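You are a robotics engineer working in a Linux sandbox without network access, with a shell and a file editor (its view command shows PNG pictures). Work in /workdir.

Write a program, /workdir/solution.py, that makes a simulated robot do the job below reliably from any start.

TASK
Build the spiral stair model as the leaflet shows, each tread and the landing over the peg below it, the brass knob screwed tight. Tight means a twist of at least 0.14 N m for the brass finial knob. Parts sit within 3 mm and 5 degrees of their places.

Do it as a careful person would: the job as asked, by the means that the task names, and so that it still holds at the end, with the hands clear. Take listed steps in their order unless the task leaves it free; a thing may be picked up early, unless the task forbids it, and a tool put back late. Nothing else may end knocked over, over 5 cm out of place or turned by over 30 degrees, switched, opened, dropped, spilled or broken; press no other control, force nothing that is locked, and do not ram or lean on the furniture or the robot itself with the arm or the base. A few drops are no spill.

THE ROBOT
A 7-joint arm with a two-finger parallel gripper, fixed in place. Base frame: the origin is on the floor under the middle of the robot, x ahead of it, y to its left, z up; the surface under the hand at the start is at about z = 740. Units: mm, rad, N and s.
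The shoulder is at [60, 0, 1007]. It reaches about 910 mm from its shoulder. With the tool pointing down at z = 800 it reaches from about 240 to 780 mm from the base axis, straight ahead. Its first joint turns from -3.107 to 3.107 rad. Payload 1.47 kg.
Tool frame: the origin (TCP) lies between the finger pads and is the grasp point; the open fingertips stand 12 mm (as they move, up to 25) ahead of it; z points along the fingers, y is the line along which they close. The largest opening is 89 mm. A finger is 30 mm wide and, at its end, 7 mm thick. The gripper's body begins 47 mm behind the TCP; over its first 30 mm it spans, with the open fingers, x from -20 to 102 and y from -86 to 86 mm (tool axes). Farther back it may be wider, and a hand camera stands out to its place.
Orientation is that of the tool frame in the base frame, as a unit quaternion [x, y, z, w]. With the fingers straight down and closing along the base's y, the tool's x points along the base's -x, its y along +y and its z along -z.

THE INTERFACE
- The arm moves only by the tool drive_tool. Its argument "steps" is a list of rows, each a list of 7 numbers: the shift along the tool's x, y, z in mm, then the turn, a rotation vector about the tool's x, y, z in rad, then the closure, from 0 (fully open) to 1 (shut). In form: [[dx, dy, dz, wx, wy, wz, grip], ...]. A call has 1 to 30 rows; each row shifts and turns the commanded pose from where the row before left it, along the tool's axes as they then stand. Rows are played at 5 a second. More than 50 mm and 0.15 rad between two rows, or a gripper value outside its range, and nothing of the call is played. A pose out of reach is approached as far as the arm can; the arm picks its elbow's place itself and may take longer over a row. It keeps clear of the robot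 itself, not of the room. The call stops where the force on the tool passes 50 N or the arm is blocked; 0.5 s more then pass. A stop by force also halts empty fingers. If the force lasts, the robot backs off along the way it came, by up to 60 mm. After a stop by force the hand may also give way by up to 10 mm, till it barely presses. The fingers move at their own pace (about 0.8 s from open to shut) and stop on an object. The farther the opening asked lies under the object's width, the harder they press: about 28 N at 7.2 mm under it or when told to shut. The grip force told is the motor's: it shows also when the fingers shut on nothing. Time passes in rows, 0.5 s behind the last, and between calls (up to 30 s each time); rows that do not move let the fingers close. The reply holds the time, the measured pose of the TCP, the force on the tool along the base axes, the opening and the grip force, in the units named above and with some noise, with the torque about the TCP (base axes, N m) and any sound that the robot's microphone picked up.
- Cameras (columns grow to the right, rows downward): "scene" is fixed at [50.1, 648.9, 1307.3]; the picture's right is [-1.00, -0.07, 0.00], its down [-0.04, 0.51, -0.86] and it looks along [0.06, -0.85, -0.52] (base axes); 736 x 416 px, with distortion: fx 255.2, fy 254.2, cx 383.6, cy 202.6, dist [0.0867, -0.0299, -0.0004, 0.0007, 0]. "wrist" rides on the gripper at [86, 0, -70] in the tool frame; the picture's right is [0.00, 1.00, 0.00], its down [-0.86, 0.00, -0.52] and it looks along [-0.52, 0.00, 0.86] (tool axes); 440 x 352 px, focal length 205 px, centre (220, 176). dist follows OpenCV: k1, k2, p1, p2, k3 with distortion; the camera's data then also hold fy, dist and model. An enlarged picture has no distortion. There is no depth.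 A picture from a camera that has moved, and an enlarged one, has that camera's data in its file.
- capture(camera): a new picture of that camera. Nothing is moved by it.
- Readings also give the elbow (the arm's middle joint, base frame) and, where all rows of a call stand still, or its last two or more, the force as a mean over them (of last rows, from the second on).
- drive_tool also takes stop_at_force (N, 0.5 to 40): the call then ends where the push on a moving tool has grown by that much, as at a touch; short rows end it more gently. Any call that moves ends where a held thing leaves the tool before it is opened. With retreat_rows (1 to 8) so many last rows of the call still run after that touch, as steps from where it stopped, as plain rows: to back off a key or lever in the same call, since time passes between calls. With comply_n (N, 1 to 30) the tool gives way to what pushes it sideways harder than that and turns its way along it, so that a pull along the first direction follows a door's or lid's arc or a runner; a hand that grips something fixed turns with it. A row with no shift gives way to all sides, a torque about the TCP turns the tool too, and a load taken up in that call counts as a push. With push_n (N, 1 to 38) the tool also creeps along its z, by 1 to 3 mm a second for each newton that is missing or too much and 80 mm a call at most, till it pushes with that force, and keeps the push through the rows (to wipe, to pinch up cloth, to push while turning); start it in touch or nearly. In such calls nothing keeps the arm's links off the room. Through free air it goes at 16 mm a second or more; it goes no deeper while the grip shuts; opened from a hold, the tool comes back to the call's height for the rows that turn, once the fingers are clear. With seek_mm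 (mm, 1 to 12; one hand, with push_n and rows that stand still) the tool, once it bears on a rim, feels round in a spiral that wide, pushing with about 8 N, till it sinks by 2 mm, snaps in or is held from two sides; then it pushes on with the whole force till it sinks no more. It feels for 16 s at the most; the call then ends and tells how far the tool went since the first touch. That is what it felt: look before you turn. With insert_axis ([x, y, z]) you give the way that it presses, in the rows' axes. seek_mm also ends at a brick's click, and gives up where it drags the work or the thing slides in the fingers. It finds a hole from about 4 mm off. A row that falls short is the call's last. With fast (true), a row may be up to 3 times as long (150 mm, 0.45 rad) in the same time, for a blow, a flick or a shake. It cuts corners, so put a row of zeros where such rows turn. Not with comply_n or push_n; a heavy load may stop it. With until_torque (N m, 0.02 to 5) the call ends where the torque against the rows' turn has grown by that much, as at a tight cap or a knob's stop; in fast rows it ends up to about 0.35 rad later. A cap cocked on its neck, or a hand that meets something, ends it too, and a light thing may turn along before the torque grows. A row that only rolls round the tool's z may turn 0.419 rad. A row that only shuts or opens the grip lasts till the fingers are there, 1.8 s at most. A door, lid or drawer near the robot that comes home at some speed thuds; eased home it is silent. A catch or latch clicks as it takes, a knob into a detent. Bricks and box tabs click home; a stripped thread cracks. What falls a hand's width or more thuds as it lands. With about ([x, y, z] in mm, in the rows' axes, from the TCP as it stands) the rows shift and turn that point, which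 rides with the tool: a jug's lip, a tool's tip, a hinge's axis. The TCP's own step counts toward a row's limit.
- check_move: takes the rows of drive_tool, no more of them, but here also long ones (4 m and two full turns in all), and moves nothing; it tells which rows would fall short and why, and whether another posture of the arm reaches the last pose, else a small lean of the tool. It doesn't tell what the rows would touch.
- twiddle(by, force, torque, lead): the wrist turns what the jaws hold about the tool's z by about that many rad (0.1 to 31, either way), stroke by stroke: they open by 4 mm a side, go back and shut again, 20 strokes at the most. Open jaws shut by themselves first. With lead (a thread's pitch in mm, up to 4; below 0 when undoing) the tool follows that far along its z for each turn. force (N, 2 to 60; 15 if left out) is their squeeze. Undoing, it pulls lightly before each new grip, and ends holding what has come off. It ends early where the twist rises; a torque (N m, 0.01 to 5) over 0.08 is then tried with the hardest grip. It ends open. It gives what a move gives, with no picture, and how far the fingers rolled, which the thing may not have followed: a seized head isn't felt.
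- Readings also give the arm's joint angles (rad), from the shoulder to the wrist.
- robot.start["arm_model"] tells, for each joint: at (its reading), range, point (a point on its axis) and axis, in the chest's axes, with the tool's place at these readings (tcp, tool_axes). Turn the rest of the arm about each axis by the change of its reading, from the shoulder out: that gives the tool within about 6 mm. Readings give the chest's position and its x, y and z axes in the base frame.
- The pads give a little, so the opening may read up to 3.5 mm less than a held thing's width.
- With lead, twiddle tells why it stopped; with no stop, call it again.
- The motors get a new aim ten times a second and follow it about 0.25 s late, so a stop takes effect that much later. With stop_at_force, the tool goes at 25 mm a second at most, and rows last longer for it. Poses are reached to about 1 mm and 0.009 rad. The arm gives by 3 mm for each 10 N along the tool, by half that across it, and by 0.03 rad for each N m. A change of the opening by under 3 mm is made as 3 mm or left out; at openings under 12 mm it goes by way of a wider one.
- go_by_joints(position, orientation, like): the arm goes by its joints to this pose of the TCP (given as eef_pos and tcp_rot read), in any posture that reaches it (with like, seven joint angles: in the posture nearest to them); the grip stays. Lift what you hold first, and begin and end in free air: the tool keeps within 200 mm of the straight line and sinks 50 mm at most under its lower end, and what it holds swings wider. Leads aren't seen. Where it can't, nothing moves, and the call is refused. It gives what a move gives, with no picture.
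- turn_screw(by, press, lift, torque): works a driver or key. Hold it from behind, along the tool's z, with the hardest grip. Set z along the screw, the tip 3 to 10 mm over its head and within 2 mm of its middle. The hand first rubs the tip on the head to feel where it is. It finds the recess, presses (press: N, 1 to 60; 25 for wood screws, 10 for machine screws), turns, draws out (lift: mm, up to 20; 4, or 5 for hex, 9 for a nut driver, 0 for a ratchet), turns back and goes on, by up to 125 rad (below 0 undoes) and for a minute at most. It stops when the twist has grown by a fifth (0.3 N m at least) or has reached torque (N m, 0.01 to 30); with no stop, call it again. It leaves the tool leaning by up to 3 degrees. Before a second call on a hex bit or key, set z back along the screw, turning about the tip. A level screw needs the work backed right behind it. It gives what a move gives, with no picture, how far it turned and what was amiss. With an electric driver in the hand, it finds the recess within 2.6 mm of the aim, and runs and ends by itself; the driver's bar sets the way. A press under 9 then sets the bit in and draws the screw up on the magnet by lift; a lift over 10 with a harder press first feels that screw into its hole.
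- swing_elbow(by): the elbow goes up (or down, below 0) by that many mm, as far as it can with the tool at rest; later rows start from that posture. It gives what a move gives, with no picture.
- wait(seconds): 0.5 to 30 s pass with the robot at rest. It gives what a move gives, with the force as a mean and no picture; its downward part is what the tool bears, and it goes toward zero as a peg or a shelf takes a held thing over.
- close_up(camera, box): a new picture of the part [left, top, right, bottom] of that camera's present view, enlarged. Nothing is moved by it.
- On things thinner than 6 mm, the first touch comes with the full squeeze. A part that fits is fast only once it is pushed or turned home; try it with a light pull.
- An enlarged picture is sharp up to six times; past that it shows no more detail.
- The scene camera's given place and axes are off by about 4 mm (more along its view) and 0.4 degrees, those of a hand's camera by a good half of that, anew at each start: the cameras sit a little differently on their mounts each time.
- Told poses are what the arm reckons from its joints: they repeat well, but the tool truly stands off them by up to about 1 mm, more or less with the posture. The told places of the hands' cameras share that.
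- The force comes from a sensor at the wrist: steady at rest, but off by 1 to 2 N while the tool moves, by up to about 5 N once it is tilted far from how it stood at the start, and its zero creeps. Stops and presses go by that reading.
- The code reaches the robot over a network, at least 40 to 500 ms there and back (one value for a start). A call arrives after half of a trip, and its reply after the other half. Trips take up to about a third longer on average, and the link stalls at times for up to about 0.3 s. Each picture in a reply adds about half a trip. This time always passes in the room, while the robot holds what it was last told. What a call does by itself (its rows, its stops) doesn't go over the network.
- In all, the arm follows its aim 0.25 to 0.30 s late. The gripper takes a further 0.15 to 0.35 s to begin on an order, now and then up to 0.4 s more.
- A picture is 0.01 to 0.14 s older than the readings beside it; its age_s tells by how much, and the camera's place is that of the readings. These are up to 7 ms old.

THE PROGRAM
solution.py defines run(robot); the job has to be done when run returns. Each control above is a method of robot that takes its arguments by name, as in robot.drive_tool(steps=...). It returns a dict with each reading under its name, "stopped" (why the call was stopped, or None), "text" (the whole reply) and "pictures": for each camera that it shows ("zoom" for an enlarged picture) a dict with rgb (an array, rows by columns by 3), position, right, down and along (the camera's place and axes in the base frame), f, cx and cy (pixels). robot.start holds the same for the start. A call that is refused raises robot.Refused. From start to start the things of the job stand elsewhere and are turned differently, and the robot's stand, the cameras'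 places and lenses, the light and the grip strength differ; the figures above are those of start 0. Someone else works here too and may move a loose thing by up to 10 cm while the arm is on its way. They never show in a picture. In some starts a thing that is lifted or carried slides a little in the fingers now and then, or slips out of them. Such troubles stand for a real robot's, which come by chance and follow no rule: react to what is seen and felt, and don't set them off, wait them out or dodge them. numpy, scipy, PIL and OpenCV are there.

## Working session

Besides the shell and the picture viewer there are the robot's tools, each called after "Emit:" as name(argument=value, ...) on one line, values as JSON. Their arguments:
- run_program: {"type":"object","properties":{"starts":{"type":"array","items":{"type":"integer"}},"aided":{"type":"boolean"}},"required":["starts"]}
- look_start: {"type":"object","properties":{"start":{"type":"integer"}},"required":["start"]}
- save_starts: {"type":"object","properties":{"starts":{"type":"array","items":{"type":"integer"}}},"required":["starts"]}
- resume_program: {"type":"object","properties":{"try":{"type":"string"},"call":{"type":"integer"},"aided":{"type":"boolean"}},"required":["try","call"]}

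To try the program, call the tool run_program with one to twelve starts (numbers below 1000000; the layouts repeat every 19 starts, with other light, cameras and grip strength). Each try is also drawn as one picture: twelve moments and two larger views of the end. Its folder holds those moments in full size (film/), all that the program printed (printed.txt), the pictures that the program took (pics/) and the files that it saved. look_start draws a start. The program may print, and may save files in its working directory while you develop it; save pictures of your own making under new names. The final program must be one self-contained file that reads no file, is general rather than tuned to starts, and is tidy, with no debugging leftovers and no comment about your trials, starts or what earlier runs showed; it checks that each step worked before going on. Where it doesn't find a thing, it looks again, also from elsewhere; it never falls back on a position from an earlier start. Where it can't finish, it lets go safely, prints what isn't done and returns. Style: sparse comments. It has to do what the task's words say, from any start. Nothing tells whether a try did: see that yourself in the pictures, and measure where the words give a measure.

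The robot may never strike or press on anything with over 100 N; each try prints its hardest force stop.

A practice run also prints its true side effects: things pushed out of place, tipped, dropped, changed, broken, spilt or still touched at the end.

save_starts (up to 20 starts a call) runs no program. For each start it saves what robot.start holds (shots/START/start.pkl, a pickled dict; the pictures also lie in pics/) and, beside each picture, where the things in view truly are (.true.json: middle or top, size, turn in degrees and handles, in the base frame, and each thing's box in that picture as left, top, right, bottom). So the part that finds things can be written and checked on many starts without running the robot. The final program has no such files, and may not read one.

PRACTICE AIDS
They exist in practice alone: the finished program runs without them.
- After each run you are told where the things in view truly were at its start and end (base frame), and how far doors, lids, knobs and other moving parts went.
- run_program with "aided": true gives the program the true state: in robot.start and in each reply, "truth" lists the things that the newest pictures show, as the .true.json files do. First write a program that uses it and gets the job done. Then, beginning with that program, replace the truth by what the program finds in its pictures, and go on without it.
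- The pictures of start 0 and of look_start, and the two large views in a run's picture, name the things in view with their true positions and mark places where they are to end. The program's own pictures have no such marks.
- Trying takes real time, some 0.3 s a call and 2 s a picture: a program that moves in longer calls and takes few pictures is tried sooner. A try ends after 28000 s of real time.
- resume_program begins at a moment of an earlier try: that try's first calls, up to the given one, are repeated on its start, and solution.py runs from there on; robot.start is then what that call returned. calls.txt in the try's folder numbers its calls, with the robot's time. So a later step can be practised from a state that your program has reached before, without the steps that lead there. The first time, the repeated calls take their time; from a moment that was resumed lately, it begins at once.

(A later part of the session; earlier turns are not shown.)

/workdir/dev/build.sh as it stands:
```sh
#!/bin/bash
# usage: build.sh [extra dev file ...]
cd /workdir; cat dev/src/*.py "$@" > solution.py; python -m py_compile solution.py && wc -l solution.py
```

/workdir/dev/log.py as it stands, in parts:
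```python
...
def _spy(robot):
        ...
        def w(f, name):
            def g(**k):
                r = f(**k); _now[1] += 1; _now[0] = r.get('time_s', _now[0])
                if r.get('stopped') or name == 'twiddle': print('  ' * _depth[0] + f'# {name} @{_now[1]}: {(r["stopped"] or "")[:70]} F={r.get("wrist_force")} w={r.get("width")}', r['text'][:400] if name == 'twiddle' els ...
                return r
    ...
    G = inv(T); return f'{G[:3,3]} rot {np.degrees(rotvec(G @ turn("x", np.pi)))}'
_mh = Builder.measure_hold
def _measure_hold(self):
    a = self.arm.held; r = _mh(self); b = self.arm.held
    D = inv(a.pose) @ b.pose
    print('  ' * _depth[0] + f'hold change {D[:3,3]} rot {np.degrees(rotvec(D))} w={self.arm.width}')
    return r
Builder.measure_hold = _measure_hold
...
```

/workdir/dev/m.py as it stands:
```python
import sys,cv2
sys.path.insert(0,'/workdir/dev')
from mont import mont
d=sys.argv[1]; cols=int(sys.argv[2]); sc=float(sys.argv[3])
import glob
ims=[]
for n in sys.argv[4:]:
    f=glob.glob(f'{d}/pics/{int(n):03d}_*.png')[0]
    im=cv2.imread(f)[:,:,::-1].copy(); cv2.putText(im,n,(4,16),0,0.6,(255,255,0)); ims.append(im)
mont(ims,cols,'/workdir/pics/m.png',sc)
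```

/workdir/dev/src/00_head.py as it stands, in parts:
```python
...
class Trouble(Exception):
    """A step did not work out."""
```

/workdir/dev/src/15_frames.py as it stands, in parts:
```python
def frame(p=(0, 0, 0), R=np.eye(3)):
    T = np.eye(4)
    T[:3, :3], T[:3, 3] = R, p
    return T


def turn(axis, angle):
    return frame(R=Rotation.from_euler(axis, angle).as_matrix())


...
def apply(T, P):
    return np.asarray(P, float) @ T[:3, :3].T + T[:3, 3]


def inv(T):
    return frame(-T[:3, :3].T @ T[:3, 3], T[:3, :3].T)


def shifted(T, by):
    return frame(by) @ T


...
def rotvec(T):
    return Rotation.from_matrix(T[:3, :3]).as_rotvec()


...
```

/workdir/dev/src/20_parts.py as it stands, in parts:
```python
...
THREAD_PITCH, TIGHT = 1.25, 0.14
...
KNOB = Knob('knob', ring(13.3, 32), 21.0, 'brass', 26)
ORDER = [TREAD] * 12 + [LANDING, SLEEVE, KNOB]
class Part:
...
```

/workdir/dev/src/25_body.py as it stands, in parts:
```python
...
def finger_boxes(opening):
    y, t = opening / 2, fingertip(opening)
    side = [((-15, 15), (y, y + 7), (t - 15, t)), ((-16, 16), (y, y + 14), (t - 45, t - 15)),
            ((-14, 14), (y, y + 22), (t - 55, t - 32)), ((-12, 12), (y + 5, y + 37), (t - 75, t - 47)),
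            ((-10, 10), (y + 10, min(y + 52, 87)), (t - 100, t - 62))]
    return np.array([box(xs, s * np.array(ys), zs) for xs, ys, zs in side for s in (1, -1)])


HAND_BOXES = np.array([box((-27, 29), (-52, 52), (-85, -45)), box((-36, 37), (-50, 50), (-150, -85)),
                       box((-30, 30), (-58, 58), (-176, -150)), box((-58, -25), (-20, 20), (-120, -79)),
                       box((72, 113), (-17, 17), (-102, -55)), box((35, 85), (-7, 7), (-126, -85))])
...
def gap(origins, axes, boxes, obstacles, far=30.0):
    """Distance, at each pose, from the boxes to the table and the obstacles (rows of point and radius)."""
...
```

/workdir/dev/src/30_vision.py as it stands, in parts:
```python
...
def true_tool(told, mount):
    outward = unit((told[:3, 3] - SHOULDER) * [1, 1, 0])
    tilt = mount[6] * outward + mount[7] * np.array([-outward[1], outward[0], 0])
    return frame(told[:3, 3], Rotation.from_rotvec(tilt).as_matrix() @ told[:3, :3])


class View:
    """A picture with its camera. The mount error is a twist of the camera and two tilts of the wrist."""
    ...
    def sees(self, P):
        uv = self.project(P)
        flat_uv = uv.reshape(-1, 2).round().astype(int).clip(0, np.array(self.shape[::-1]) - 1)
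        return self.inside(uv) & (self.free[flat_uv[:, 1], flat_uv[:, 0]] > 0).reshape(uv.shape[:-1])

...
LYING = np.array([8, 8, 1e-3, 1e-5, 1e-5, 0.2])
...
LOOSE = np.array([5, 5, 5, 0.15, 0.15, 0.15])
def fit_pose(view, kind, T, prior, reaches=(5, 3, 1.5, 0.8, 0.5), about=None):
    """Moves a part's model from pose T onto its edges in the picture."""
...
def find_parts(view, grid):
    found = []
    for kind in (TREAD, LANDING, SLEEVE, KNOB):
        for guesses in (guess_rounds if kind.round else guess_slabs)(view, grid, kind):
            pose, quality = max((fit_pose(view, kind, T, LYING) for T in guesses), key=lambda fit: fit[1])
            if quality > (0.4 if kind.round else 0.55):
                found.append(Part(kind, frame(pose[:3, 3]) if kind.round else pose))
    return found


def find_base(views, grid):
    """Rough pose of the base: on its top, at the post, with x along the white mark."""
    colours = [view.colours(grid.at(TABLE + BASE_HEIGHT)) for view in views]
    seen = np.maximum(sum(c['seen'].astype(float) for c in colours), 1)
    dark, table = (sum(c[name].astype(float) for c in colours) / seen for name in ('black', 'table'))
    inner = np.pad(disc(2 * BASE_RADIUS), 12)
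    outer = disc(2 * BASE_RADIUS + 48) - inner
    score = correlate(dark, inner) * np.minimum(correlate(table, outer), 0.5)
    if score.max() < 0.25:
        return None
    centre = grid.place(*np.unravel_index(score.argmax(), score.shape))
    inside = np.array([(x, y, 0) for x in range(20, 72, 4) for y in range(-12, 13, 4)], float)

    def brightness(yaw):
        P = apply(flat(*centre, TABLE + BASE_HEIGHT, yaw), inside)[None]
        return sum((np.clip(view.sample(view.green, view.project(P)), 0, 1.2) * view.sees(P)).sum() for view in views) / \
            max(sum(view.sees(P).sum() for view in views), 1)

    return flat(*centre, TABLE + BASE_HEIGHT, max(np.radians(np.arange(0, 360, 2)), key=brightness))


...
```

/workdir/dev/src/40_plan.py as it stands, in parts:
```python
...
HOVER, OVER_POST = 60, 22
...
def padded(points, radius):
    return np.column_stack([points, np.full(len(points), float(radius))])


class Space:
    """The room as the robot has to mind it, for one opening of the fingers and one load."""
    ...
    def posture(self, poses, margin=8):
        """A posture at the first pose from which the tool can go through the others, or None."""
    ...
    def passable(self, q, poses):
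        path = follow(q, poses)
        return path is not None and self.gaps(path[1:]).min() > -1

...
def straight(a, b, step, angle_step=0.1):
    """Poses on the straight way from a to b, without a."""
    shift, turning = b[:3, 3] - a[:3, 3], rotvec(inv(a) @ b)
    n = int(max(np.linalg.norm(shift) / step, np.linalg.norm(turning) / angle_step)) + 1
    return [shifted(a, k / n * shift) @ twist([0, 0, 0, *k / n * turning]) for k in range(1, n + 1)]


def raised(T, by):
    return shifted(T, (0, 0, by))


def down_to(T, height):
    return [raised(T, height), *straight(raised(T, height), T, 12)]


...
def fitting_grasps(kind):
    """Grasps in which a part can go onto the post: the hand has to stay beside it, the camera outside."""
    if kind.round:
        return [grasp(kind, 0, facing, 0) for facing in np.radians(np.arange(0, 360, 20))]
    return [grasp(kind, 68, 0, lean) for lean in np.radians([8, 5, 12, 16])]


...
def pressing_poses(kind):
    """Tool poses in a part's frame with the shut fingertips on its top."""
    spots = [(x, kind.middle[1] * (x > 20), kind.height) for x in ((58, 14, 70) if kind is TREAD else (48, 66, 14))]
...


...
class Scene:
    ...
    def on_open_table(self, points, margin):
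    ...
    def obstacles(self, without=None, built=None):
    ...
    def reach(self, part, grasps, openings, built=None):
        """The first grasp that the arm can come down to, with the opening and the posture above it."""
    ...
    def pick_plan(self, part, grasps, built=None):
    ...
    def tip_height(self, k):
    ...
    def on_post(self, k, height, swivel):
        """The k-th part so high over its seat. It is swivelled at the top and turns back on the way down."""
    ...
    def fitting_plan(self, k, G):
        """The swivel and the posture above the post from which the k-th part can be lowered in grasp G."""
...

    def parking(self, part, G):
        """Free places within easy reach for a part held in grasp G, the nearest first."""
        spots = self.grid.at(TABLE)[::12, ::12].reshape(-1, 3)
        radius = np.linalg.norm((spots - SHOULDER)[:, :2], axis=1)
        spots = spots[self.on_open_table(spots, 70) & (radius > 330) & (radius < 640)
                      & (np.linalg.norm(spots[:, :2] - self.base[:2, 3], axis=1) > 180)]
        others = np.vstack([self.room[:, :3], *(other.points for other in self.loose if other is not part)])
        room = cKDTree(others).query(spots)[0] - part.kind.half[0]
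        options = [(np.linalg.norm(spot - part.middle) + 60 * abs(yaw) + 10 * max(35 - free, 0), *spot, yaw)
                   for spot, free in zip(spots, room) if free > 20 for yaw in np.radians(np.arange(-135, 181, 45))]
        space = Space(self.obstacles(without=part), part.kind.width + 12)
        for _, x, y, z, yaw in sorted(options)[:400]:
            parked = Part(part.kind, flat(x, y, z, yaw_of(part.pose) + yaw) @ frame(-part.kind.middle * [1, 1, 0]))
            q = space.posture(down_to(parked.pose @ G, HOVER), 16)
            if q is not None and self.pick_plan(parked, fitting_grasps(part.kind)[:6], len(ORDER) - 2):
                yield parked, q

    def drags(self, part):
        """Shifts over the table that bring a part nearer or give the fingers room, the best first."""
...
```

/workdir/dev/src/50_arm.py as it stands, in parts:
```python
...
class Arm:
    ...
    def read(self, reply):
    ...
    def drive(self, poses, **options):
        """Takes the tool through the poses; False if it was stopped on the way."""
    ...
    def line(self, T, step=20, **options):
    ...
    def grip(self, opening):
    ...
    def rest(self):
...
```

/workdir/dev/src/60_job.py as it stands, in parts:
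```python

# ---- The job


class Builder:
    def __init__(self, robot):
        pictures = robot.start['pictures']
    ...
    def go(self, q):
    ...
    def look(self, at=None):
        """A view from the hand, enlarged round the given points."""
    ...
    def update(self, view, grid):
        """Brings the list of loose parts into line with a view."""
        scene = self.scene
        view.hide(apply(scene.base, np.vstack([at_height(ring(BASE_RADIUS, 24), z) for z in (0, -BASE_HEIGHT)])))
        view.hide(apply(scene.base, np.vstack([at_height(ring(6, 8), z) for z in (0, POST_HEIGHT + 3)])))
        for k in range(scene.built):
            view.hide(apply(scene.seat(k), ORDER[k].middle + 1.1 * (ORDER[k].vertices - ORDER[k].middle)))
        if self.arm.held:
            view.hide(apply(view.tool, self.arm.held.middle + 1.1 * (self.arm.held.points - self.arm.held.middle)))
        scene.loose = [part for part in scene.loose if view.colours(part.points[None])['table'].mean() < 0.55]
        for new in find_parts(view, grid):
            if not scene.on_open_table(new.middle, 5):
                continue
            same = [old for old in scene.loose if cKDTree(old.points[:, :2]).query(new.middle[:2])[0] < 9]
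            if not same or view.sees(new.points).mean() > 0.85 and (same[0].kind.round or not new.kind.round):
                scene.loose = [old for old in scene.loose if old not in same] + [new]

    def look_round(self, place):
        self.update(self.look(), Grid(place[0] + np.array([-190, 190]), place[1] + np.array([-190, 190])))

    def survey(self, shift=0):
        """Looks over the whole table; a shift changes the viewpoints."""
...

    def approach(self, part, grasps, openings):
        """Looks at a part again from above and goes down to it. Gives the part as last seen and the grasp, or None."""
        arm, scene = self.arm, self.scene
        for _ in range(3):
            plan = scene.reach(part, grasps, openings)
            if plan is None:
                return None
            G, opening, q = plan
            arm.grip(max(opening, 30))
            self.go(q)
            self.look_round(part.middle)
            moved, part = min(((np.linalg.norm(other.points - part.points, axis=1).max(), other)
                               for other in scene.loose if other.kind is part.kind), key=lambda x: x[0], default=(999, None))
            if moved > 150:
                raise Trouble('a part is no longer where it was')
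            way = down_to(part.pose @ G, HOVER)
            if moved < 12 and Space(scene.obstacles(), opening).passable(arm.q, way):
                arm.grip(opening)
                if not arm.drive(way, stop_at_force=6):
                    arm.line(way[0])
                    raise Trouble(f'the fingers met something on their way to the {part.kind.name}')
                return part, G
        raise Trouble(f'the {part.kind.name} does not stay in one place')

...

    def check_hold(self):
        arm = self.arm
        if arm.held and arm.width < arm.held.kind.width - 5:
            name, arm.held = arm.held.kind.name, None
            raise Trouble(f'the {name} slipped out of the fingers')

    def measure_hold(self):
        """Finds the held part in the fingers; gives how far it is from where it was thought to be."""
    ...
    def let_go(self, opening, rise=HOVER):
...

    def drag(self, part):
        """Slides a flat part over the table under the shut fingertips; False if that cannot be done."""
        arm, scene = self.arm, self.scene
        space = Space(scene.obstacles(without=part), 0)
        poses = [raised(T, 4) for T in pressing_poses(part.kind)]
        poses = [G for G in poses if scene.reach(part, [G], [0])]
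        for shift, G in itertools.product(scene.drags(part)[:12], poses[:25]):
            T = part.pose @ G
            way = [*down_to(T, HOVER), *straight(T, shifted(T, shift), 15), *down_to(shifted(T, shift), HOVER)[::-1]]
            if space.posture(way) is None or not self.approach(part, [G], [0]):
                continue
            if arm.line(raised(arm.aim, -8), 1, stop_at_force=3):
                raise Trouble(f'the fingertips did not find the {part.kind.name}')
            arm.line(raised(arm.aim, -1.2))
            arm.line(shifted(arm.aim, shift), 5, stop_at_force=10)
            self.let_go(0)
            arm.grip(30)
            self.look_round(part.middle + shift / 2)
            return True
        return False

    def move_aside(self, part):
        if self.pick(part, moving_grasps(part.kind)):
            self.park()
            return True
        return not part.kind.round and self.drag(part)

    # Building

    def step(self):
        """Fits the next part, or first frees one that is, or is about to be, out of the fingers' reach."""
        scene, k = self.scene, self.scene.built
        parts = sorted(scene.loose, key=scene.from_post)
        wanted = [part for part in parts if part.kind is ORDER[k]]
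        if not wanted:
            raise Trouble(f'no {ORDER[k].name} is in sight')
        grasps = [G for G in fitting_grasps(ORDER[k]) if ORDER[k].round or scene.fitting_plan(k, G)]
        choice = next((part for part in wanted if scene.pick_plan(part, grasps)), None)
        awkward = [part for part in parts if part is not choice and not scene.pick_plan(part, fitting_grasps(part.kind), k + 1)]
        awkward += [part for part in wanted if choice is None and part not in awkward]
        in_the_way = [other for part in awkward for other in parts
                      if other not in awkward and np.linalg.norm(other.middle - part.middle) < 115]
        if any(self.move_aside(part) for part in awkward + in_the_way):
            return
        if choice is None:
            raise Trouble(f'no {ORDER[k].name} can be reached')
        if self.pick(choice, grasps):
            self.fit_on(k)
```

```bash
cd /workdir; python - <<'E'
import re
p='dev/src/30_vision.py'; s=open(p).read()
s=s.replace("""                found.append(Part(kind, frame(pose[:3, 3]) if kind.round else pose))
""","""                found.append((Part(kind, frame(pose[:3, 3]) if kind.round else pose), quality))
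""")
open(p,'w').write(s)

p='dev/src/40_plan.py'; s=open(p).read()
s=s.replace("""    def parking(self, part, G):""","""    def crowding(self, k):
        \"\"\"The loose parts that leave the fingers too little room at the k-th seat.\"\"\"
        T = (self.seat(k) @ fitting_grasps(ORDER[k])[0])[None]
        hand = np.vstack([HAND_BOXES, finger_boxes(ORDER[k].width + 8)])
        return [part for part in self.loose if gap(T[:, :3, 3], T[:, :3, :3], hand, padded(part.points, 2))[0] < 4]

    def parking(self, part, G):""")
open(p,'w').write(s)

p='dev/src/60_job.py'; s=open(p).read()
a=s.index("        scene.loose = [part for part in scene.loose if view.colours"); b=s.index("    def look_round")
s=s[:a]+"""        scene.loose = [part for part in scene.loose if not is_gone(view, part)]
        for new, quality in find_parts(view, grid):
            same = [old for old in scene.loose if cKDTree(old.points[:, :2]).query(new.middle[:2])[0] < 9]
            clear = view.sees(new.points).mean() > 0.85 and not (new.kind.round and any(not old.kind.round for old in same))
            if scene.on_open_table(new.middle, 5) and (clear or all(support(view, old) < quality - 0.15 for old in same)):
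                scene.loose = [old for old in scene.loose if old not in same] + [new]

"""+s[b:]
a=s.index("    def approach("); b=s.index("    def check_hold")
s=s[:a]+'''    def approach(self, part, G, opening, q):
        """Looks at a part again from posture q above it and goes down to grasp G. Gives the part as last seen."""
        arm, scene = self.arm, self.scene
        arm.grip(max(opening, 30))
        self.go(q)
        self.look_round(part.middle)
        name = part.kind.name
        part = next((other for other in scene.loose
                     if other.kind is part.kind and np.linalg.norm(other.points - part.points, axis=1).max() < 12), None)
        if part is None:
            raise Trouble(f'the {name} is no longer where it was')
        way = down_to(part.pose @ G, HOVER)
        if not Space(scene.obstacles(), opening).passable(arm.q, way):
            raise Trouble(f'the way down to the {name} is not free')
        arm.grip(opening)
        if not arm.drive(way, stop_at_force=6):
            arm.line(way[0])
            raise Trouble(f'the fingers met something on their way to the {name}')
        return part

    def pick(self, part, grasps):
        """Takes a part and lifts it; False if it cannot be reached in any of the grasps."""
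        arm, plan = self.arm, self.scene.pick_plan(part, grasps)
        if plan is None:
            return False
        part = self.approach(part, *plan)
        self.grab(part, plan[0])
        self.scene.loose.remove(part)
        arm.line(raised(arm.aim, HOVER))
        self.check_hold()
        return True

    def grab(self, part, G):
        arm = self.arm
        held = inv(true_tool(arm.pose, self.mount)) @ part.pose
        held[1], held[:3, 1] = inv(G)[1], inv(G)[:3, 1]
        arm.grip(0)
        if abs(arm.width - part.kind.width + 1) > 3:
            self.let_go(part.kind.openings[1])
            raise Trouble(f'the fingers did not close on the {part.kind.name}')
        arm.held = Part(part.kind, frame(held[:3, 3], Rotation.from_matrix(held[:3, :3]).as_matrix()))

'''+s[b:]
a=s.index("    def drag("); b=s.index("    def move_aside")
s=s[:a]+'''    def drag(self, part):
        """Slides a flat part over the table under the shut fingertips; False if that cannot be done."""
        arm, scene = self.arm, self.scene
        plan = scene.drag_plan(part)
        if plan is None:
            return False
        shift, G, q = plan
        part = self.approach(part, G, 0, q)
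        if arm.line(raised(arm.aim, -9), 1, stop_at_force=3):
            raise Trouble(f'the fingertips did not find the {part.kind.name}')
        arm.line(raised(arm.aim, -1.2))
        start = arm.pose
        arm.line(shifted(arm.aim, shift), 5, stop_at_force=10)
        scene.loose[scene.loose.index(part)] = Part(part.kind, shifted(part.pose, (arm.pose - start)[:3, 3] * [1, 1, 0]))
        self.let_go(0)
        arm.grip(30)
        self.look_round(part.middle + shift / 2)
        return True

'''+s[b:]
a=s.index("    # Building")
s=s[:a]+'''    # Building

    def tool_for(self, pose):
        """The pose to ask of the tool for the held part to be at the given pose."""
        return true_tool(pose @ inv(self.arm.held.pose), -self.mount)

    def held_pose(self):
        return true_tool(self.arm.pose, self.mount) @ self.arm.held.pose

    def height_over(self, k):
        return (self.held_pose() - self.scene.seat(k))[2, 3]

    def carry_to_post(self, k):
        """Brings the held part over the post; gives its swivel there, or None if its hold will not do."""
        for _ in range(4):
            self.measure_hold()
            plan = self.scene.fitting_plan(k, inv(self.arm.held.pose))
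            if plan is None:
                return None
            self.go(plan[1])
            if self.measure_hold() < 3:
                return plan[0]
        return None

    def thread(self, k, swivel):
        """Feels the held part onto the tip of the post; gives the offset at which it went on, or None."""
        arm, scene, top = self.arm, self.scene, self.scene.tip_height(k)
        depth = 2.5 if ORDER[k] is KNOB else 7

        def tool(height, offset):
            return self.tool_for(shifted(scene.on_post(k, top + height, swivel), offset))

        arm.line(tool(4, 0))
        lag = 0.7 * (scene.on_post(k, top, swivel) - self.held_pose())[:3, 3] * [1, 1, 0]
        for probe in PROBES:
            offset = lag + tool(0, 0)[:3, :3] @ [*probe, 0] * [1, 1, 0]
            arm.line(tool(3.5, offset))
            arm.rest()
            self.unloaded = arm.force
            through = arm.line(tool(-depth, offset), 0.7, stop_at_force=GUARD)
            self.check_hold()
            print('    probe', probe, through, round(self.height_over(k) - top, 2), 'at', scene.on_post(k, top, swivel)[:3, :3].T @ (self.held_pose() - scene.seat(k))[:3, 3] * [1, 1, 0], 'F', scene.on_post(k, top, swivel)[:3, :3].T @ (arm.force - self.unloaded))
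            if through or self.height_over(k) < top - 3.5:
                return offset
            arm.line(tool(3.5, offset))
            if self.measure_hold() > 8:
                break
        return None

    def ease(self):
        """The shift that takes the sideways load off the post."""
        self.arm.rest()
        load = (self.arm.force - self.unloaded) * [1, 1, 0]
        print('    load', self.held_pose()[:3, :3].T @ (self.arm.force - self.unloaded))
        return np.clip(load / 5, -1, 1) * (np.linalg.norm(load) > 1)

    def lower(self, k, swivel, offset):
        """Takes the held part down the post and onto its seat; False if it stays above it."""
        arm, scene = self.arm, self.scene

        def slide(height, step, force, yaw=0.0):
            now = (arm.aim @ arm.held.pose - scene.seat(k))[2, 3]
            heights = np.linspace(now, height, int(abs(now - height) / step) + 2)[1:]
            arm.drive([self.tool_for(shifted(scene.on_post(k, h, swivel) @ turn('z', yaw), offset)) for h in heights],
                      stop_at_force=force)
            self.check_hold()

        for _ in range(10):
            offset = offset + self.ease()
            if self.height_over(k) < 13:
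                break
            slide(max(self.height_over(k) - 70, 11), 5, 10)
        for yaw in np.radians([0, 0, 2, -2, 4, -4]):
            if yaw:
                slide(11, 3, 10)
                slide(10.5, 3, 10, yaw)
            slide(-3, 0.8, 5, yaw)
            print('    seat', round(self.height_over(k), 2), arm.stopped is not None)
            if self.height_over(k) < 3:
                return True
        return False

    def inspect(self, k):
        """Whether the k-th part is seen on its seat."""
        kind, seat = ORDER[k], self.scene.seat(k)
        pose, quality = fit_pose(self.look(apply(seat, kind.points)), kind, seat, LOOSE)
        D = inv(seat) @ pose
        print('    seen', D[:3, 3], np.degrees(rotvec(D)), round(quality, 2))
        return True

    def screw(self, k, offset):
        arm = self.arm
        r = self.robot.twiddle(by=6.3, lead=THREAD_PITCH)
        arm.read(r); print(arm.pose[:3, 3], r['text'])
        for _ in range(4):
            r = self.robot.twiddle(by=20, lead=THREAD_PITCH, torque=0.2)
            arm.read(r); print(arm.pose[:3, 3], r['text'])
            if r['stopped']: break
        arm.aim = arm.pose

    def fit_on(self, k):
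        swivel = self.carry_to_post(k)
        offset = None if swivel is None else self.thread(k, swivel)
        if offset is None:
            raise Trouble(f'the {ORDER[k].name} did not go onto the post')
        if ORDER[k] is KNOB:
            self.screw(k, offset)
        elif not self.lower(k, swivel, offset):
            raise Trouble(f'the {ORDER[k].name} did not go down onto its seat')
        self.let_go(ORDER[k].width + 8)
        self.inspect(k)
        self.scene.built += 1

    def step(self):
        """Fits the next part, or first frees one that is in the way or about to be out of the fingers' reach."""
        scene, k = self.scene, self.scene.built
        parts = sorted(scene.loose, key=scene.from_post)
        wanted = [part for part in parts if part.kind is ORDER[k]]
        if not wanted:
            raise Trouble(f'no {ORDER[k].name} is in sight')
        grasps = [G for G in fitting_grasps(ORDER[k]) if ORDER[k].round or scene.fitting_plan(k, G)]
        choice = next((part for part in wanted if scene.pick_plan(part, grasps)), None)
        awkward = [part for part in parts if part is not choice and not scene.pick_plan(part, fitting_grasps(part.kind), k + 1)]
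        awkward += [part for part in scene.crowding(k) if part is not choice and part not in awkward]
        awkward += [part for part in wanted if grasps and choice is None and part not in awkward]
        in_the_way = [other for part in awkward for other in parts
                      if other not in awkward and np.linalg.norm(other.middle - part.middle) < 115]
        if any(self.move_aside(part) for part in awkward + in_the_way):
            return
        if choice is None:
            raise Trouble(f'no {ORDER[k].name} can be reached')
        if self.pick(choice, grasps):
            self.fit_on(k)
'''
s=s.replace("# ---- The job\n","# ---- The job\n\nGUARD = 6\nPROBES = [(0, 0), (1.4, 0), (-1.4, 0), (0, 1.3), (0, -1.3), (2.8, 0), (-2.8, 0), (1.5, 1.4), (-1.5, 1.4), (1.5, -1.4), (-1.5, -1.4), (4.2, 0), (-4.2, 0)]\n")
open(p,'w').write(s)

p='dev/src/30_vision.py'; s=open(p).read()
s=s.replace("""def find_base(views, grid):""",'''def support(view, part):
    return fit_pose(view, part.kind, part.pose, LYING / 5, (1.5, 0.8))[1]


def is_gone(view, part):
    colours = view.colours(part.points[None])
    return colours['table'].sum() > max(0.6 * colours['seen'].sum(), 0.25 * len(part.points))


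def find_base(views, grid):''')
open(p,'w').write(s)

p='dev/src/40_plan.py'; s=open(p).read()
s=s.rstrip('\n')+'''

    def drag_plan(self, part):
        """The shift, the pressing pose and the posture above it for sliding a part to a better place, or None."""
        space = Space(self.obstacles(without=part), 0)
        poses = (G for G in (raised(T, 4) for T in pressing_poses(part.kind)) if self.reach(part, [G], [0]))
        for shift, G in itertools.product(self.drags(part)[:12], itertools.islice(poses, 25)):
            T = part.pose @ G
            q = space.posture([*down_to(T, HOVER), *straight(T, shifted(T, shift), 15), *down_to(shifted(T, shift), HOVER)[::-1]])
            if q is not None:
                return shift, G, q
        return None
'''
open(p,'w').write(s)
E
cat > dev/exp5.py <<'E'

def run(robot):
    _spy(robot)
    b = Builder(robot)
    b.survey()
    print(b.scene.base[:3, 3], b.mount[:3], b.mount[3:] * 1000)
    n = 0
    while b.scene.built < 15 and n < 6:
        try:
            b.step()
        except Trouble as e:
            n += 1
            print('TROUBLE', e)
            if b.arm.held: break
            if 'sight' in str(e) or 'slipped' in str(e): b.survey(n)
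    pickle.dump(dict(base=b.scene.base, mount=b.mount, tint=b.tint, log=_holds), open('out.pkl', 'wb'))
E
python - <<'E'
p='/workdir/dev/log.py'; s=open(p).read()
s=s.replace("_mh = Builder.measure_hold","""_holds = []
_last = [None]
_vi = View.__init__
def _vinit(self, pic, mount, tint):
    _last[0] = pic; _vi(self, pic, mount, tint)
View.__init__ = _vinit
_mh = Builder.measure_hold""")
s=s.replace("    D = inv(a.pose) @ b.pose\n","    D = inv(a.pose) @ b.pose\n    _holds.append(dict(k=self.scene.built, kind=a.kind.name, before=a.pose, after=b.pose, pic=_last[0], width=self.arm.width))\n")
open(p,'w').write(s)
E
dev/build.sh dev/log.py dev/exp5.py
```

```text
1389 solution.py
```

Emit:
run_program(starts=[9])

```text
start 9: the program ran to its end; ended at 497 s after 275 calls; force stops 0; side effects: stair tread8 is still touched; picture: runs/015_start9/film.png
truly, at the start (base frame, mm): stair tread middle [454.0, 34.0, 751.0], turned -148.0 degrees; stair tread middle [444.0, 183.0, 751.0], turned 111.0 degrees; stair tread middle [382.0, 336.0, 751.0], turned 61.0 degrees; stair tread middle [374.0, -49.0, 751.0], turned 86.0 degrees; stair tread middle [562.0, 240.0, 751.0], turned 84.0 degrees; stair tread middle [670.0, -93.0, 751.0], turned -178.0 degrees; stair tread middle [536.0, 354.0, 751.0], turned 48.0 degrees; stair tread middle [823.0, -96.0, 751.0], turned 142.0 degrees; stair tread middle [737.0, 283.0, 751.0], turned 154.0 degrees; stair tread middle [780.0, 57.0, 751.0], turned 90.0 degrees; stair tread middle [676.0, 181.0, 751.0], turned 104.0 degrees; stair tread middle [487.0, -157.0, 751.0], turned -84.0 degrees; stair landing middle [686.0, 25.0, 747.0], turned -141.0 degrees; newel sleeve middle [745.0, 138.0, 754.0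], turned 90.0 degrees; brass finial knob middle [684.0, 401.0, 750.0], turned 60.0 degrees
truly, at the end (base frame, mm): stair tread middle [609.0, 133.0, 794.0], turned 84.0 degrees; stair tread middle [560.0, 152.0, 765.0], turned 127.0 degrees; stair tread middle [382.0, 336.0, 751.0], turned 61.0 degrees; stair tread middle [374.0, -49.0, 751.0], turned 86.0 degrees; stair tread middle [622.0, 128.0, 780.0], turned 59.0 degrees; stair tread middle [575.0, 113.0, 824.0], turned 157.0 degrees; stair tread middle [536.0, 354.0, 751.0], turned 48.0 degrees; stair tread middle [823.0, -96.0, 751.0], turned 142.0 degrees; stair tread middle [590.0, 107.0, 910.0], turned 96.0 degrees; stair tread middle [583.0, 124.0, 809.0], turned 133.0 degrees; stair tread middle [632.0, 119.0, 765.0], turned 36.0 degrees; stair tread middle [487.0, -157.0, 751.0], turned -84.0 degrees; stair landing middle [694.0, -3.0, 747.0], turned -141.0 degrees; newel sleeve middle [745.0, 138.0, 754.0], turned 90.0 degrees; brass finial knob middle [604.0, 329.0, 750.0], turned 60.0 degrees; leaflet middle [952.0, 361.0, 873.0], turned -87.0 degrees
row 5: the force on the tool changed by as much as was aske F=[0.6, -0.6, -0.9] w=28.1 
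    load [-0.08  0.8  -0.2 ]
    # drive_tool @257: stopped in row 4: the force on the tool changed by as much as was aske F=[0.5, 0.1, -1.0] w=28.1 
    load [-0.06  0.2  -0.21]
    # drive_tool @259: stopped in row 4: the force on the tool changed by as much as was aske F=[1.1, -0.4, -0.8] w=28.1 
    load [-0.48  0.79 -0.19]
    # drive_tool @261: stopped in row 4: the force on the tool changed by as much as was aske F=[0.6, -0.9, -0.7] w=28.1 
    # drive_tool @262: stopped in row 8: the force on the tool changed by as much as was aske F=[0.6, -0.3, 0.5] w=28.1 
    seat 76.58 True
    # drive_tool @263: stopped in row 6: the force on the tool changed by as much as was aske F=[0.6, -0.8, 0.9] w=28.1 
    seat 76.48 True
    # drive_tool @264: stopped in row 5: the force on the tool changed by as much as was aske F=[0.6, -0.4, -0.7] w=28.1 
    # drive_tool @265: stopped in row 5: the force on the tool changed by as much as was aske F=[0.4, -0.5, -0.8] w=28.1 
    # drive_tool @266: stopped in row 7: the force on the tool changed by as much as was aske F=[0.4, -0.4, -0.8] w=28.1 
    seat 75.32 True
    # drive_tool @267: stopped in row 11: the force on the tool changed by as much as was ask F=[-3.8, -1.5, -0.3] w=28.1 
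    # drive_tool @268: stopped in row 6: the force on the tool changed by as much as was aske F=[-1.8, -0.6, -0.8] w=28.1 
    # drive_tool @269: stopped in row 9: the force on the tool changed by as much as was aske F=[-2.1, -0.7, -0.6] w=28.1 
    seat 43.08 True
    # drive_tool @270: stopped in row 4: the force on the tool changed by as much as was aske F=[-6.0, -1.5, 0.7] w=28.1 
    # drive_tool @271: stopped in row 4: the force on the tool changed by as much as was aske F=[-7.0, -0.6, -0.2] w=28.1 
    # drive_tool @272: stopped in row 5: the force on the tool changed by as much as was aske F=[-6.6, -0.9, -0.2] w=28.1 
    seat 39.61 True
    # drive_tool @273: stopped in row 2: the force on the tool changed by as much as was aske F=[-6.4, -1.5, 0.3] w=28.1 
    # drive_tool @274: stopped in row 2: the force on the tool changed by as much as was aske F=[-3.4, -0.5, -0.5] w=28.1 
    # drive_tool @275: stopped in row 5: the force on the tool changed by as much as was aske F=[-2.9, -1.1, -1.0] w=28.1 
    seat 40.18 True
  < lower False
  ! fit_on: Trouble('the tread did not go down onto its seat')
TROUBLE the tread did not go down onto its seat
```

```bash
cd /workdir; sed -i 's/{(r\["stopped"\] or "")\[:70\]}/{(r["stopped"] or "").replace("the force on the tool changed by as much as was asked", "F").replace("stopped in row", "row")[:50]}/' dev/log.py; sed 's/: the force on the tool changed by as much as was ask[e]*//; s/drive_tool //; s/stopped in //' runs/015_start9/printed.txt | cut -c1-150 | head -175
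```

```text
> survey  @0 0s
  > calibrate  @8 11s
[604.53  99.51 754.17] [-0.48 -1.65 -0.51] [-3.08  2.87 -1.36 -1.24 -0.43]
> pick landing[686.  24.]/-141 [36] @29 32s
< pick False
> drag landing[686.  24.]/-141 @29 32s
  # @36: row 8 F=[0.2, -0.2, 0.5] w=0.0 
> pick tread[779.  56.]/90 [60] @41 65s
< pick False
> drag tread[779.  56.]/90 @41 65s
  # @46: row 9 F=[0.7, -1.1, -0.5] w=0.0 
> pick knob[686. 400.]/0 [324] @51 88s
> park  @57 100s
  # @61: row 8 F=[0.7, -0.1, 0.0] w=26.6 
> pick tread[676. 180.]/104 [4] @63 109s
> fit_on 0 @69 122s
  hold change [ 0.74 -0.05  1.15] rot [ 0.32  0.23 -0.08] w=28.1
  hold change [-1.37 -0.24 -0.58] rot [-0.36  0.35 -0.01] w=28.1
  > thread 0 0.00 @74 128s
    probe (0, 0) True -6.86 at [0.09 0.23 0.  ] F [-1.14 -0.04 -0.1 ]
  < thread [-0.14  0.1   0.  ]
  > lower 0 0.00 [-0.14  0.1   0.  ] @78 136s
    load [-0.1  0.2 -0.6]
    # @80: row 13 F=[-2.2, -3.0, 2.0] w=28.1 
    load [-2.22 -1.36  1.7 ]
    load [-0.44 -0.94  4.2 ]
    load [-0.63 -0.68  4.9 ]
    load [-0.55 -1.1   3.6 ]
    # @88: row 17 F=[0.5, -1.0, 1.2] w=28.1 
    seat 2.03 True
  > inspect 0 @90 161s
    seen [-0.25  0.4   8.58] [-0.23  4.06  0.06] 0.95
> pick tread[561. 240.]/84 [4] @91 161s
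> fit_on 1 @97 172s
  hold change [-0.14  0.47  0.62] rot [ 0.07  0.38 -0.61] w=28.1
  hold change [-0.54 -0.1  -0.24] rot [0.04 0.11 0.04] w=28.1
  > thread 1 0.00 @101 176s
    probe (0, 0) True -7.4 at [ 0.34 -0.01  0.  ] F [-0.36  0.02  0.  ]
  < thread [-0.06 -0.15  0.  ]
  > lower 1 0.00 [-0.06 -0.15  0.  ] @105 183s
    load [-0.26 -0.15 -0.  ]
    load [-0.19  0.12  0.1 ]
    load [ 0.09  0.05 -0.3 ]
    load [ 2.62 -0.33  0.1 ]
    # @113: row 17 F=[0.2, -0.7, 0.5] w=28.1 
    seat 0.19 True
  > inspect 1 @115 206s
    seen [-0.52 -0.11  1.04] [-2.65  1.54  0.29] 0.94
> pick tread[453.  34.]/-148 [4] @116 206s
> fit_on 2 @124 225s
  hold change [ 0.41 -0.39  0.76] rot [-0.45  0.08  0.09] w=28.1
  hold change [-1.08  0.2  -0.5 ] rot [ 0.22  0.08 -0.19] w=28.1
  > thread 2 0.00 @128 232s
    probe (0, 0) True -7.07 at [ 0.42 -0.17  0.  ] F [ 0.42 -0.16 -0.3 ]
  < thread [0.34 0.56 0.  ]
  > lower 2 0.00 [0.34 0.56 0.  ] @132 240s
    load [ 0.21 -0.08 -0.3 ]
    load [-2.11 -0.93  0.2 ]
    load [-2.44 -0.76  0.89]
    load [ 0.08 -0.8   0.  ]
    seat 0.32 False
  > inspect 2 @142 263s
    seen [0.59 0.75 0.55] [-0.16  0.34  0.29] 0.93
> pick tread[443. 183.]/111 [4] @143 263s
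> fit_on 3 @149 274s
  hold change [ 0.05 -0.01  0.6 ] rot [ 0.1   0.44 -0.18] w=28.1
  hold change [ 0.01 -0.   -0.02] rot [-0.06 -0.01 -0.01] w=28.1
  > thread 3 0.00 @153 278s
    probe (0, 0) True -7.52 at [-0.68 -0.3   0.  ] F [-0.1   0.03  0.3 ]
  < thread [ 0.15 -0.38  0.  ]
  > lower 3 0.00 [ 0.15 -0.38  0.  ] @157 286s
    load [-0.03  0.22  0.1 ]
    # @159: row 8 F=[1.1, -2.1, -2.0] w=28.1 
    load [-2.3  -1.26 -1.1 ]
    # @161: row 4 F=[2.8, -2.9, -2.9] w=28.1 
    load [-3.41 -0.16 -0.81]
    # @163: row 4 F=[1.8, -4.6, -1.7] w=28.1 
    load [-3.97  0.73  0.78]
    # @165: row 5 F=[0.4, -0.5, -0.9] w=28.1 
    load [ 0.47  0.17 -0.09]
    load [ 2.88 -0.81  0.35]
    load [ 3.03 -0.33  0.47]
    seat -0.76 False
  > inspect 3 @173 317s
    seen [-1.39 -3.02 -3.23] [-4.97 -0.77  2.58] 0.08
> pick tread[765.   1.]/90 [4] @174 317s
> fit_on 4 @182 332s
  hold change [ 0.64 -0.42  0.81] rot [-0.37  0.24  0.11] w=28.1
  hold change [0.11 0.06 0.01] rot [ 0.04 -0.08 -0.04] w=28.1
  > thread 4 0.00 @186 336s
    probe (0, 0) True -8.37 at [-0.02  0.02  0.  ] F [-0.36  0.05 -0.1 ]
  < thread [0.11 0.05 0.  ]
  > lower 4 0.00 [0.11 0.05 0.  ] @190 343s
    load [-0.36  0.05 -0.2 ]
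    load [-0.08  0.07 -0.1 ]
    load [ 2.32 -1.01  0.89]
    load [-0.13 -1.49 -0.41]
    seat -4.24 False
  > inspect 4 @200 364s
    seen [ -9.21  -0.72 -11.92] [-4.89  3.43  0.66] 0.54
> pick tread[669. -94.]/-178 [4] @201 364s
> fit_on 5 @209 383s
  hold change [ 0.15 -0.35  0.76] rot [-0.42  0.13  0.04] w=28.1
  hold change [-0.52  0.42 -0.42] rot [ 1.15 -0.33 -0.13] w=28.1
  > thread 5 0.00 @213 392s
    probe (0, 0) True -5.91 at [0.32 0.06 0.  ] F [-0.02 -0.45  0.2 ]
  < thread [-0.02 -0.04  0.  ]
  > lower 5 0.00 [-0.02 -0.04  0.  ] @217 399s
    load [-0.02 -0.45  0.1 ]
    load [ 0.06 -0.63 -0.1 ]
    load [ 0.18 -0.9  -0.2 ]
    seat -3.01 False
  > inspect 5 @225 417s
    seen [-7.27  3.51 -4.89] [16.96  4.71  0.8 ] 0.53
> pick tread[737. 283.]/154 [4] @226 417s
> fit_on 6 @233 430s
  hold change [ 0.83 -0.33  0.45] rot [0.42 0.08 0.21] w=28.1
  hold change [ 0.53 -0.05  0.16] rot [-0.25 -0.01  0.03] w=28.1
  > thread 6 0.00 @237 434s
    probe (0, 0) True -8.02 at [ 0.35 -0.02  0.  ] F [-0.   0.3 -0.1]
  < thread [-0.01  0.62  0.  ]
  > lower 6 0.00 [-0.01  0.62  0.  ] @241 441s
    load [-0.1  0.3 -0.2]
    # @243: row 9 F=[3.5, 0.3, -1.3] w=28.1 
    load [-4.2   0.37  0.1 ]
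    # @245: row 6 F=[1.3, 0.0, -1.9] w=28.1 
    load [0.29 0.2  0.31]
    # @247: row 6 F=[0.6, -0.4, -0.5] w=28.1 
    load [-0.   0.5  0. ]
    # @249: row 5 F=[0.6, -0.6, -0.7] w=28.1 
    load [-0.38  0.8  -0.32]
    # @251: row 5 F=[0.6, -0.3, -0.8] w=28.1 
    load [ 0.16  0.41 -0.58]
    # @253: row 5 F=[0.6, -0.3, -0.2] w=28.1 
    load [-0.63  0.39  0.12]
    # @255: row 5 F=[0.6, -0.6, -0.9] w=28.1 
    load [-0.08  0.8  -0.2 ]
    # @257: row 4 F=[0.5, 0.1, -1.0] w=28.1 
    load [-0.06  0.2  -0.21]
    # @259: row 4 F=[1.1, -0.4, -0.8] w=28.1 
    load [-0.48  0.79 -0.19]
    # @261: row 4 F=[0.6, -0.9, -0.7] w=28.1 
    # @262: row 8 F=[0.6, -0.3, 0.5] w=28.1 
    seat 76.58 True
    # @263: row 6 F=[0.6, -0.8, 0.9] w=28.1 
    seat 76.48 True
    # @264: row 5 F=[0.6, -0.4, -0.7] w=28.1 
    # @265: row 5 F=[0.4, -0.5, -0.8] w=28.1 
    # @266: row 7 F=[0.4, -0.4, -0.8] w=28.1 
    seat 75.32 True
    # @267: row 11 F=[-3.8, -1.5, -0.3] w=28.1 
    # @268: row 6 F=[-1.8, -0.6, -0.8] w=28.1 
    # @269: row 9 F=[-2.1, -0.7, -0.6] w=28.1 
    seat 43.08 True
    # @270: row 4 F=[-6.0, -1.5, 0.7] w=28.1 
    # @271: row 4 F=[-7.0, -0.6, -0.2] w=28.1 
    # @272: row 5 F=[-6.6, -0.9, -0.2] w=28.1 
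    seat 39.61 True
    # @273: row 2 F=[-6.4, -1.5, 0.3] w=28.1 
    # @274: row 2 F=[-3.4, -0.5, -0.5] w=28.1 
    # @275: row 5 F=[-2.9, -1.1, -1.0] w=28.1 
    seat 40.18 True
  < lower False
  ! fit_on: Trouble('the tread did not go down onto its seat')
TROUBLE the tread did not go down onto its seat
```

View /workdir/runs/015_start9/film.png

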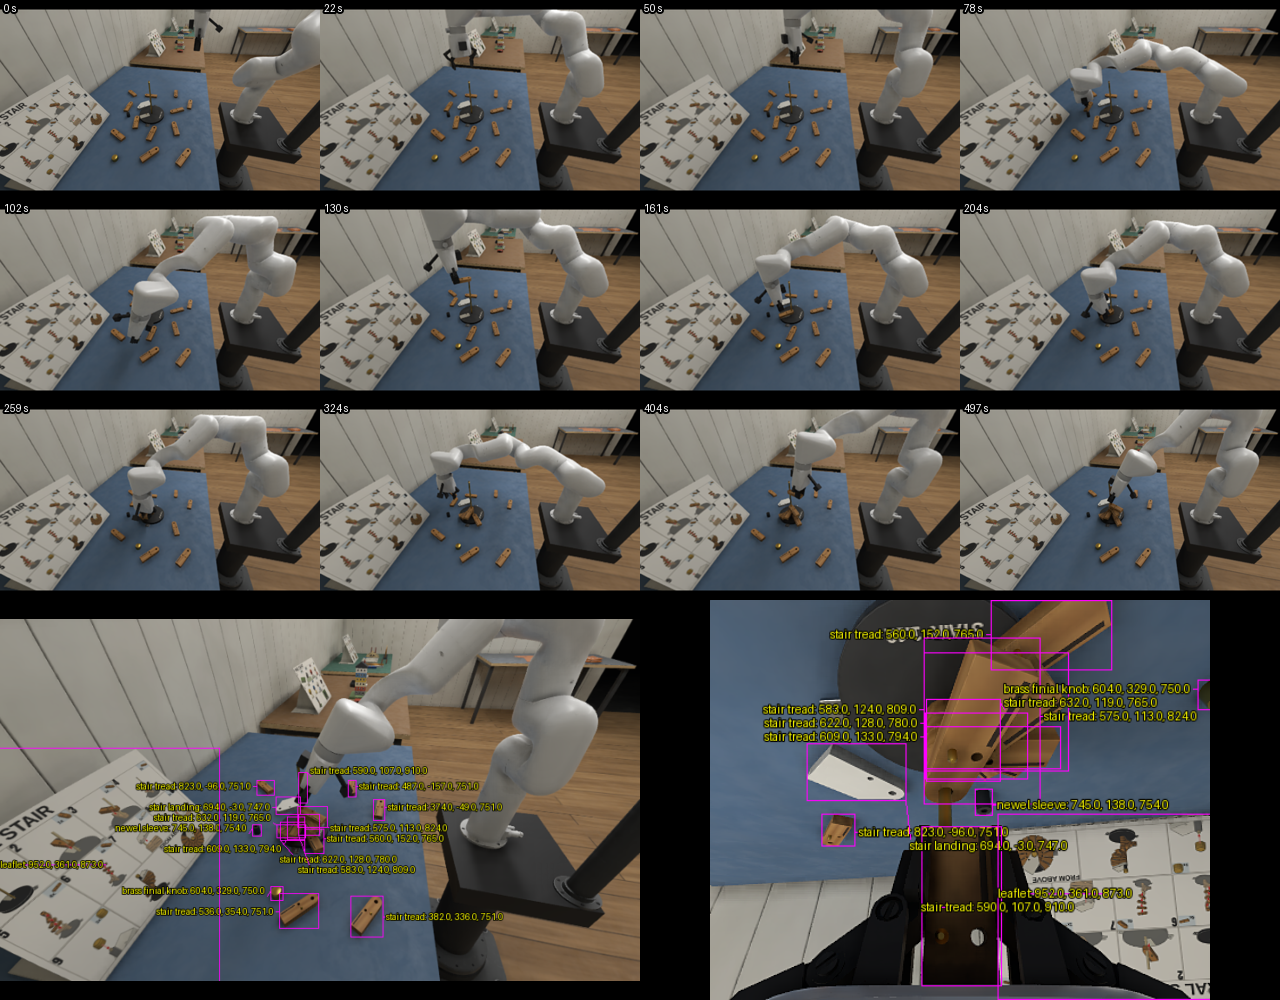

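```bash
cd /workdir; cat > dev/exp6.py <<'E'

def run(robot):
    arm = Arm(robot); arm.opening = 0
    r = robot.wait(seconds=0.5); arm.read(r); F0 = arm.force; M0 = np.array(r['ft_torque'])
    R = arm.pose[:3, :3]
    def show(tag):
        r = robot.wait(seconds=0.5); arm.read(r)
        print(tag, arm.pose[2, 3], 'dev', R.T @ (arm.pose - arm.aim)[:3, 3], 'rot', 1000 * rotvec(inv(arm.aim) @ arm.pose), 'F', R.T @ (arm.force - F0), 'M', 100 * R.T @ (r['ft_torque'] - M0), arm.width, r['grip_force'])
    robot.close_up(camera='wrist', box=[150, 180, 290, 292])
    for i in range(14):
        arm.line(raised(arm.aim, -3), 5); show(i)
        if i % 3 == 2: robot.close_up(camera='wrist', box=[150, 180, 290, 292])
E
dev/build.sh dev/log.py dev/exp6.py
```

```text
1385 solution.py
```

Emit:
resume_program(try="015_start9", call=241)

```text
start 9: the program ran to its end; ended at 474 s after 34 calls; force stops 0; side effects: stair tread8 is still touched; picture: runs/016_start9/film.png
truly, at the start (base frame, mm): stair tread middle [454.0, 34.0, 751.0], turned -148.0 degrees; stair tread middle [444.0, 183.0, 751.0], turned 111.0 degrees; stair tread middle [382.0, 336.0, 751.0], turned 61.0 degrees; stair tread middle [374.0, -49.0, 751.0], turned 86.0 degrees; stair tread middle [562.0, 240.0, 751.0], turned 84.0 degrees; stair tread middle [670.0, -93.0, 751.0], turned -178.0 degrees; stair tread middle [536.0, 354.0, 751.0], turned 48.0 degrees; stair tread middle [823.0, -96.0, 751.0], turned 142.0 degrees; stair tread middle [737.0, 283.0, 751.0], turned 154.0 degrees; stair tread middle [780.0, 57.0, 751.0], turned 90.0 degrees; stair tread middle [676.0, 181.0, 751.0], turned 104.0 degrees; stair tread middle [487.0, -157.0, 751.0], turned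 -84.0 degrees; stair landing middle [686.0, 25.0, 747.0], turned -141.0 degrees; newel sleeve middle [745.0, 138.0, 754.0], turned 90.0 degrees; brass finial knob middle [684.0, 401.0, 750.0], turned 60.0 degrees
truly, at the end (base frame, mm): stair tread middle [609.0, 133.0, 794.0], turned 84.0 degrees; stair tread middle [560.0, 152.0, 765.0], turned 127.0 degrees; stair tread middle [382.0, 336.0, 751.0], turned 61.0 degrees; stair tread middle [374.0, -49.0, 751.0], turned 86.0 degrees; stair tread middle [622.0, 128.0, 780.0], turned 59.0 degrees; stair tread middle [575.0, 113.0, 824.0], turned 157.0 degrees; stair tread middle [536.0, 354.0, 751.0], turned 48.0 degrees; stair tread middle [823.0, -96.0, 751.0], turned 142.0 degrees; stair tread middle [571.0, 101.0, 976.0], turned 179.0 degrees; stair tread middle [583.0, 124.0, 809.0], turned 133.0 degrees; stair tread middle [632.0, 119.0, 765.0], turned 36.0 degrees; stair tread middle [487.0, -157.0, 751.0], turned -84.0 degrees; stair landing middle [694.0, -3.0, 747.0], turned -141.0 degrees; newel sleeve middle [745.0, 138.0, 754.0], turned 90.0 degrees; brass finial knob middle [604.0, 329.0, 750.0], turned 60.0 degrees
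0 1007.1 dev [-0.28  0.11 -2.08] rot [-2.03 -6.11  0.14] F [ 1.46 -0.21 -3.33] M [  0.01 -10.     0.96] 28.1 28.1
1 1006.4 dev [-0.29  0.42 -4.4 ] rot [ -2.08 -14.09   0.13] F [ 3.06 -0.42 -6.38] M [  0.1  -25.01   2.89] 28.1 27.6
2 1003.5 dev [-0.31  0.62 -4.5 ] rot [ -2.08 -14.09   0.13] F [ 3.45 -0.42 -6.43] M [  1.02 -31.02   2.74] 28.1 28.2
3 1000.3 dev [-0.38  0.72 -4.29] rot [ -2.08 -14.09   0.13] F [ 2.96 -0.72 -6.36] M [ -3.17 -26.97   1.31] 28.1 28.3
4 997.2 dev [-0.27  0.62 -4.2 ] rot [ -2.08 -14.09   0.13] F [ 2.56 -1.01 -6.31] M [ -7.13 -26.92   1.85] 28.1 28.2
5 994.2 dev [-0.46  0.82 -4.17] rot [ -2.08 -14.09   0.13] F [ 2.31 -0.51 -6.68] M [ -2.07 -28.98   2.16] 28.1 27.6
6 991.5 dev [-1.    0.63 -4.4 ] rot [ -2.22 -14.09  -1.86] F [ 3.07  0.18 -6.37] M [ -2.64 -31.96  -1.81] 28.1 28.1
7 988.8 dev [-1.63  0.93 -4.62] rot [ -2.09 -16.09   0.13] F [ 2.54 -0.41 -6.51] M [ -2.26 -33.98   1.15] 28.1 28.2
8 986.6 dev [-2.04  0.74 -5.37] rot [ -2.11 -18.08   0.13] F [ 0.27 -0.08 -6.9 ] M [ -0.4 -33.   -0.1] 28.1 28.2
9 984.0 dev [-2.69  0.75 -5.68] rot [ -2.12 -20.08   0.13] F [-1.23 -0.06 -7.5 ] M [ -4.8  -34.94  -2.54] 28.1 27.8
10 982.2 dev [-3.54  1.06 -6.78] rot [ -4.12 -22.06   0.26] F [-1.33  0.24 -8.29] M [  2.51 -38.03  -0.53] 28.1 27.8
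11 979.7 dev [-4.21  0.67 -7.19] rot [ -4.15 -26.04   0.26] F [-3.2   0.47 -8.64] M [  1.37 -39.02  -1.39] 28.1 28.2
12 977.6 dev [-5.02  0.59 -7.99] rot [ -4.15 -26.04   0.26] F [-4.28  0.28 -8.4 ] M [ -2.87 -38.96  -2.82] 28.1 28.0
13 975.3 dev [-6.11  0.7  -8.55] rot [ -4.03 -30.03   2.25] F [-6.6  -0.29 -8.38] M [ -4.61 -41.95  -0.58] 28.1 28.3
```

```bash
cd /workdir; ls runs/016_start9/pics | grep png | tail -6| tr '\n' ' '; python dev/m.py runs/016_start9 3 1 $(ls runs/016_start9/pics | grep zoom.png | tail -5 | cut -c1-3)
```

```text
285_zoom.png 293_zoom.png 300_zoom.png 307_zoom.png 314_zoom.png 
```

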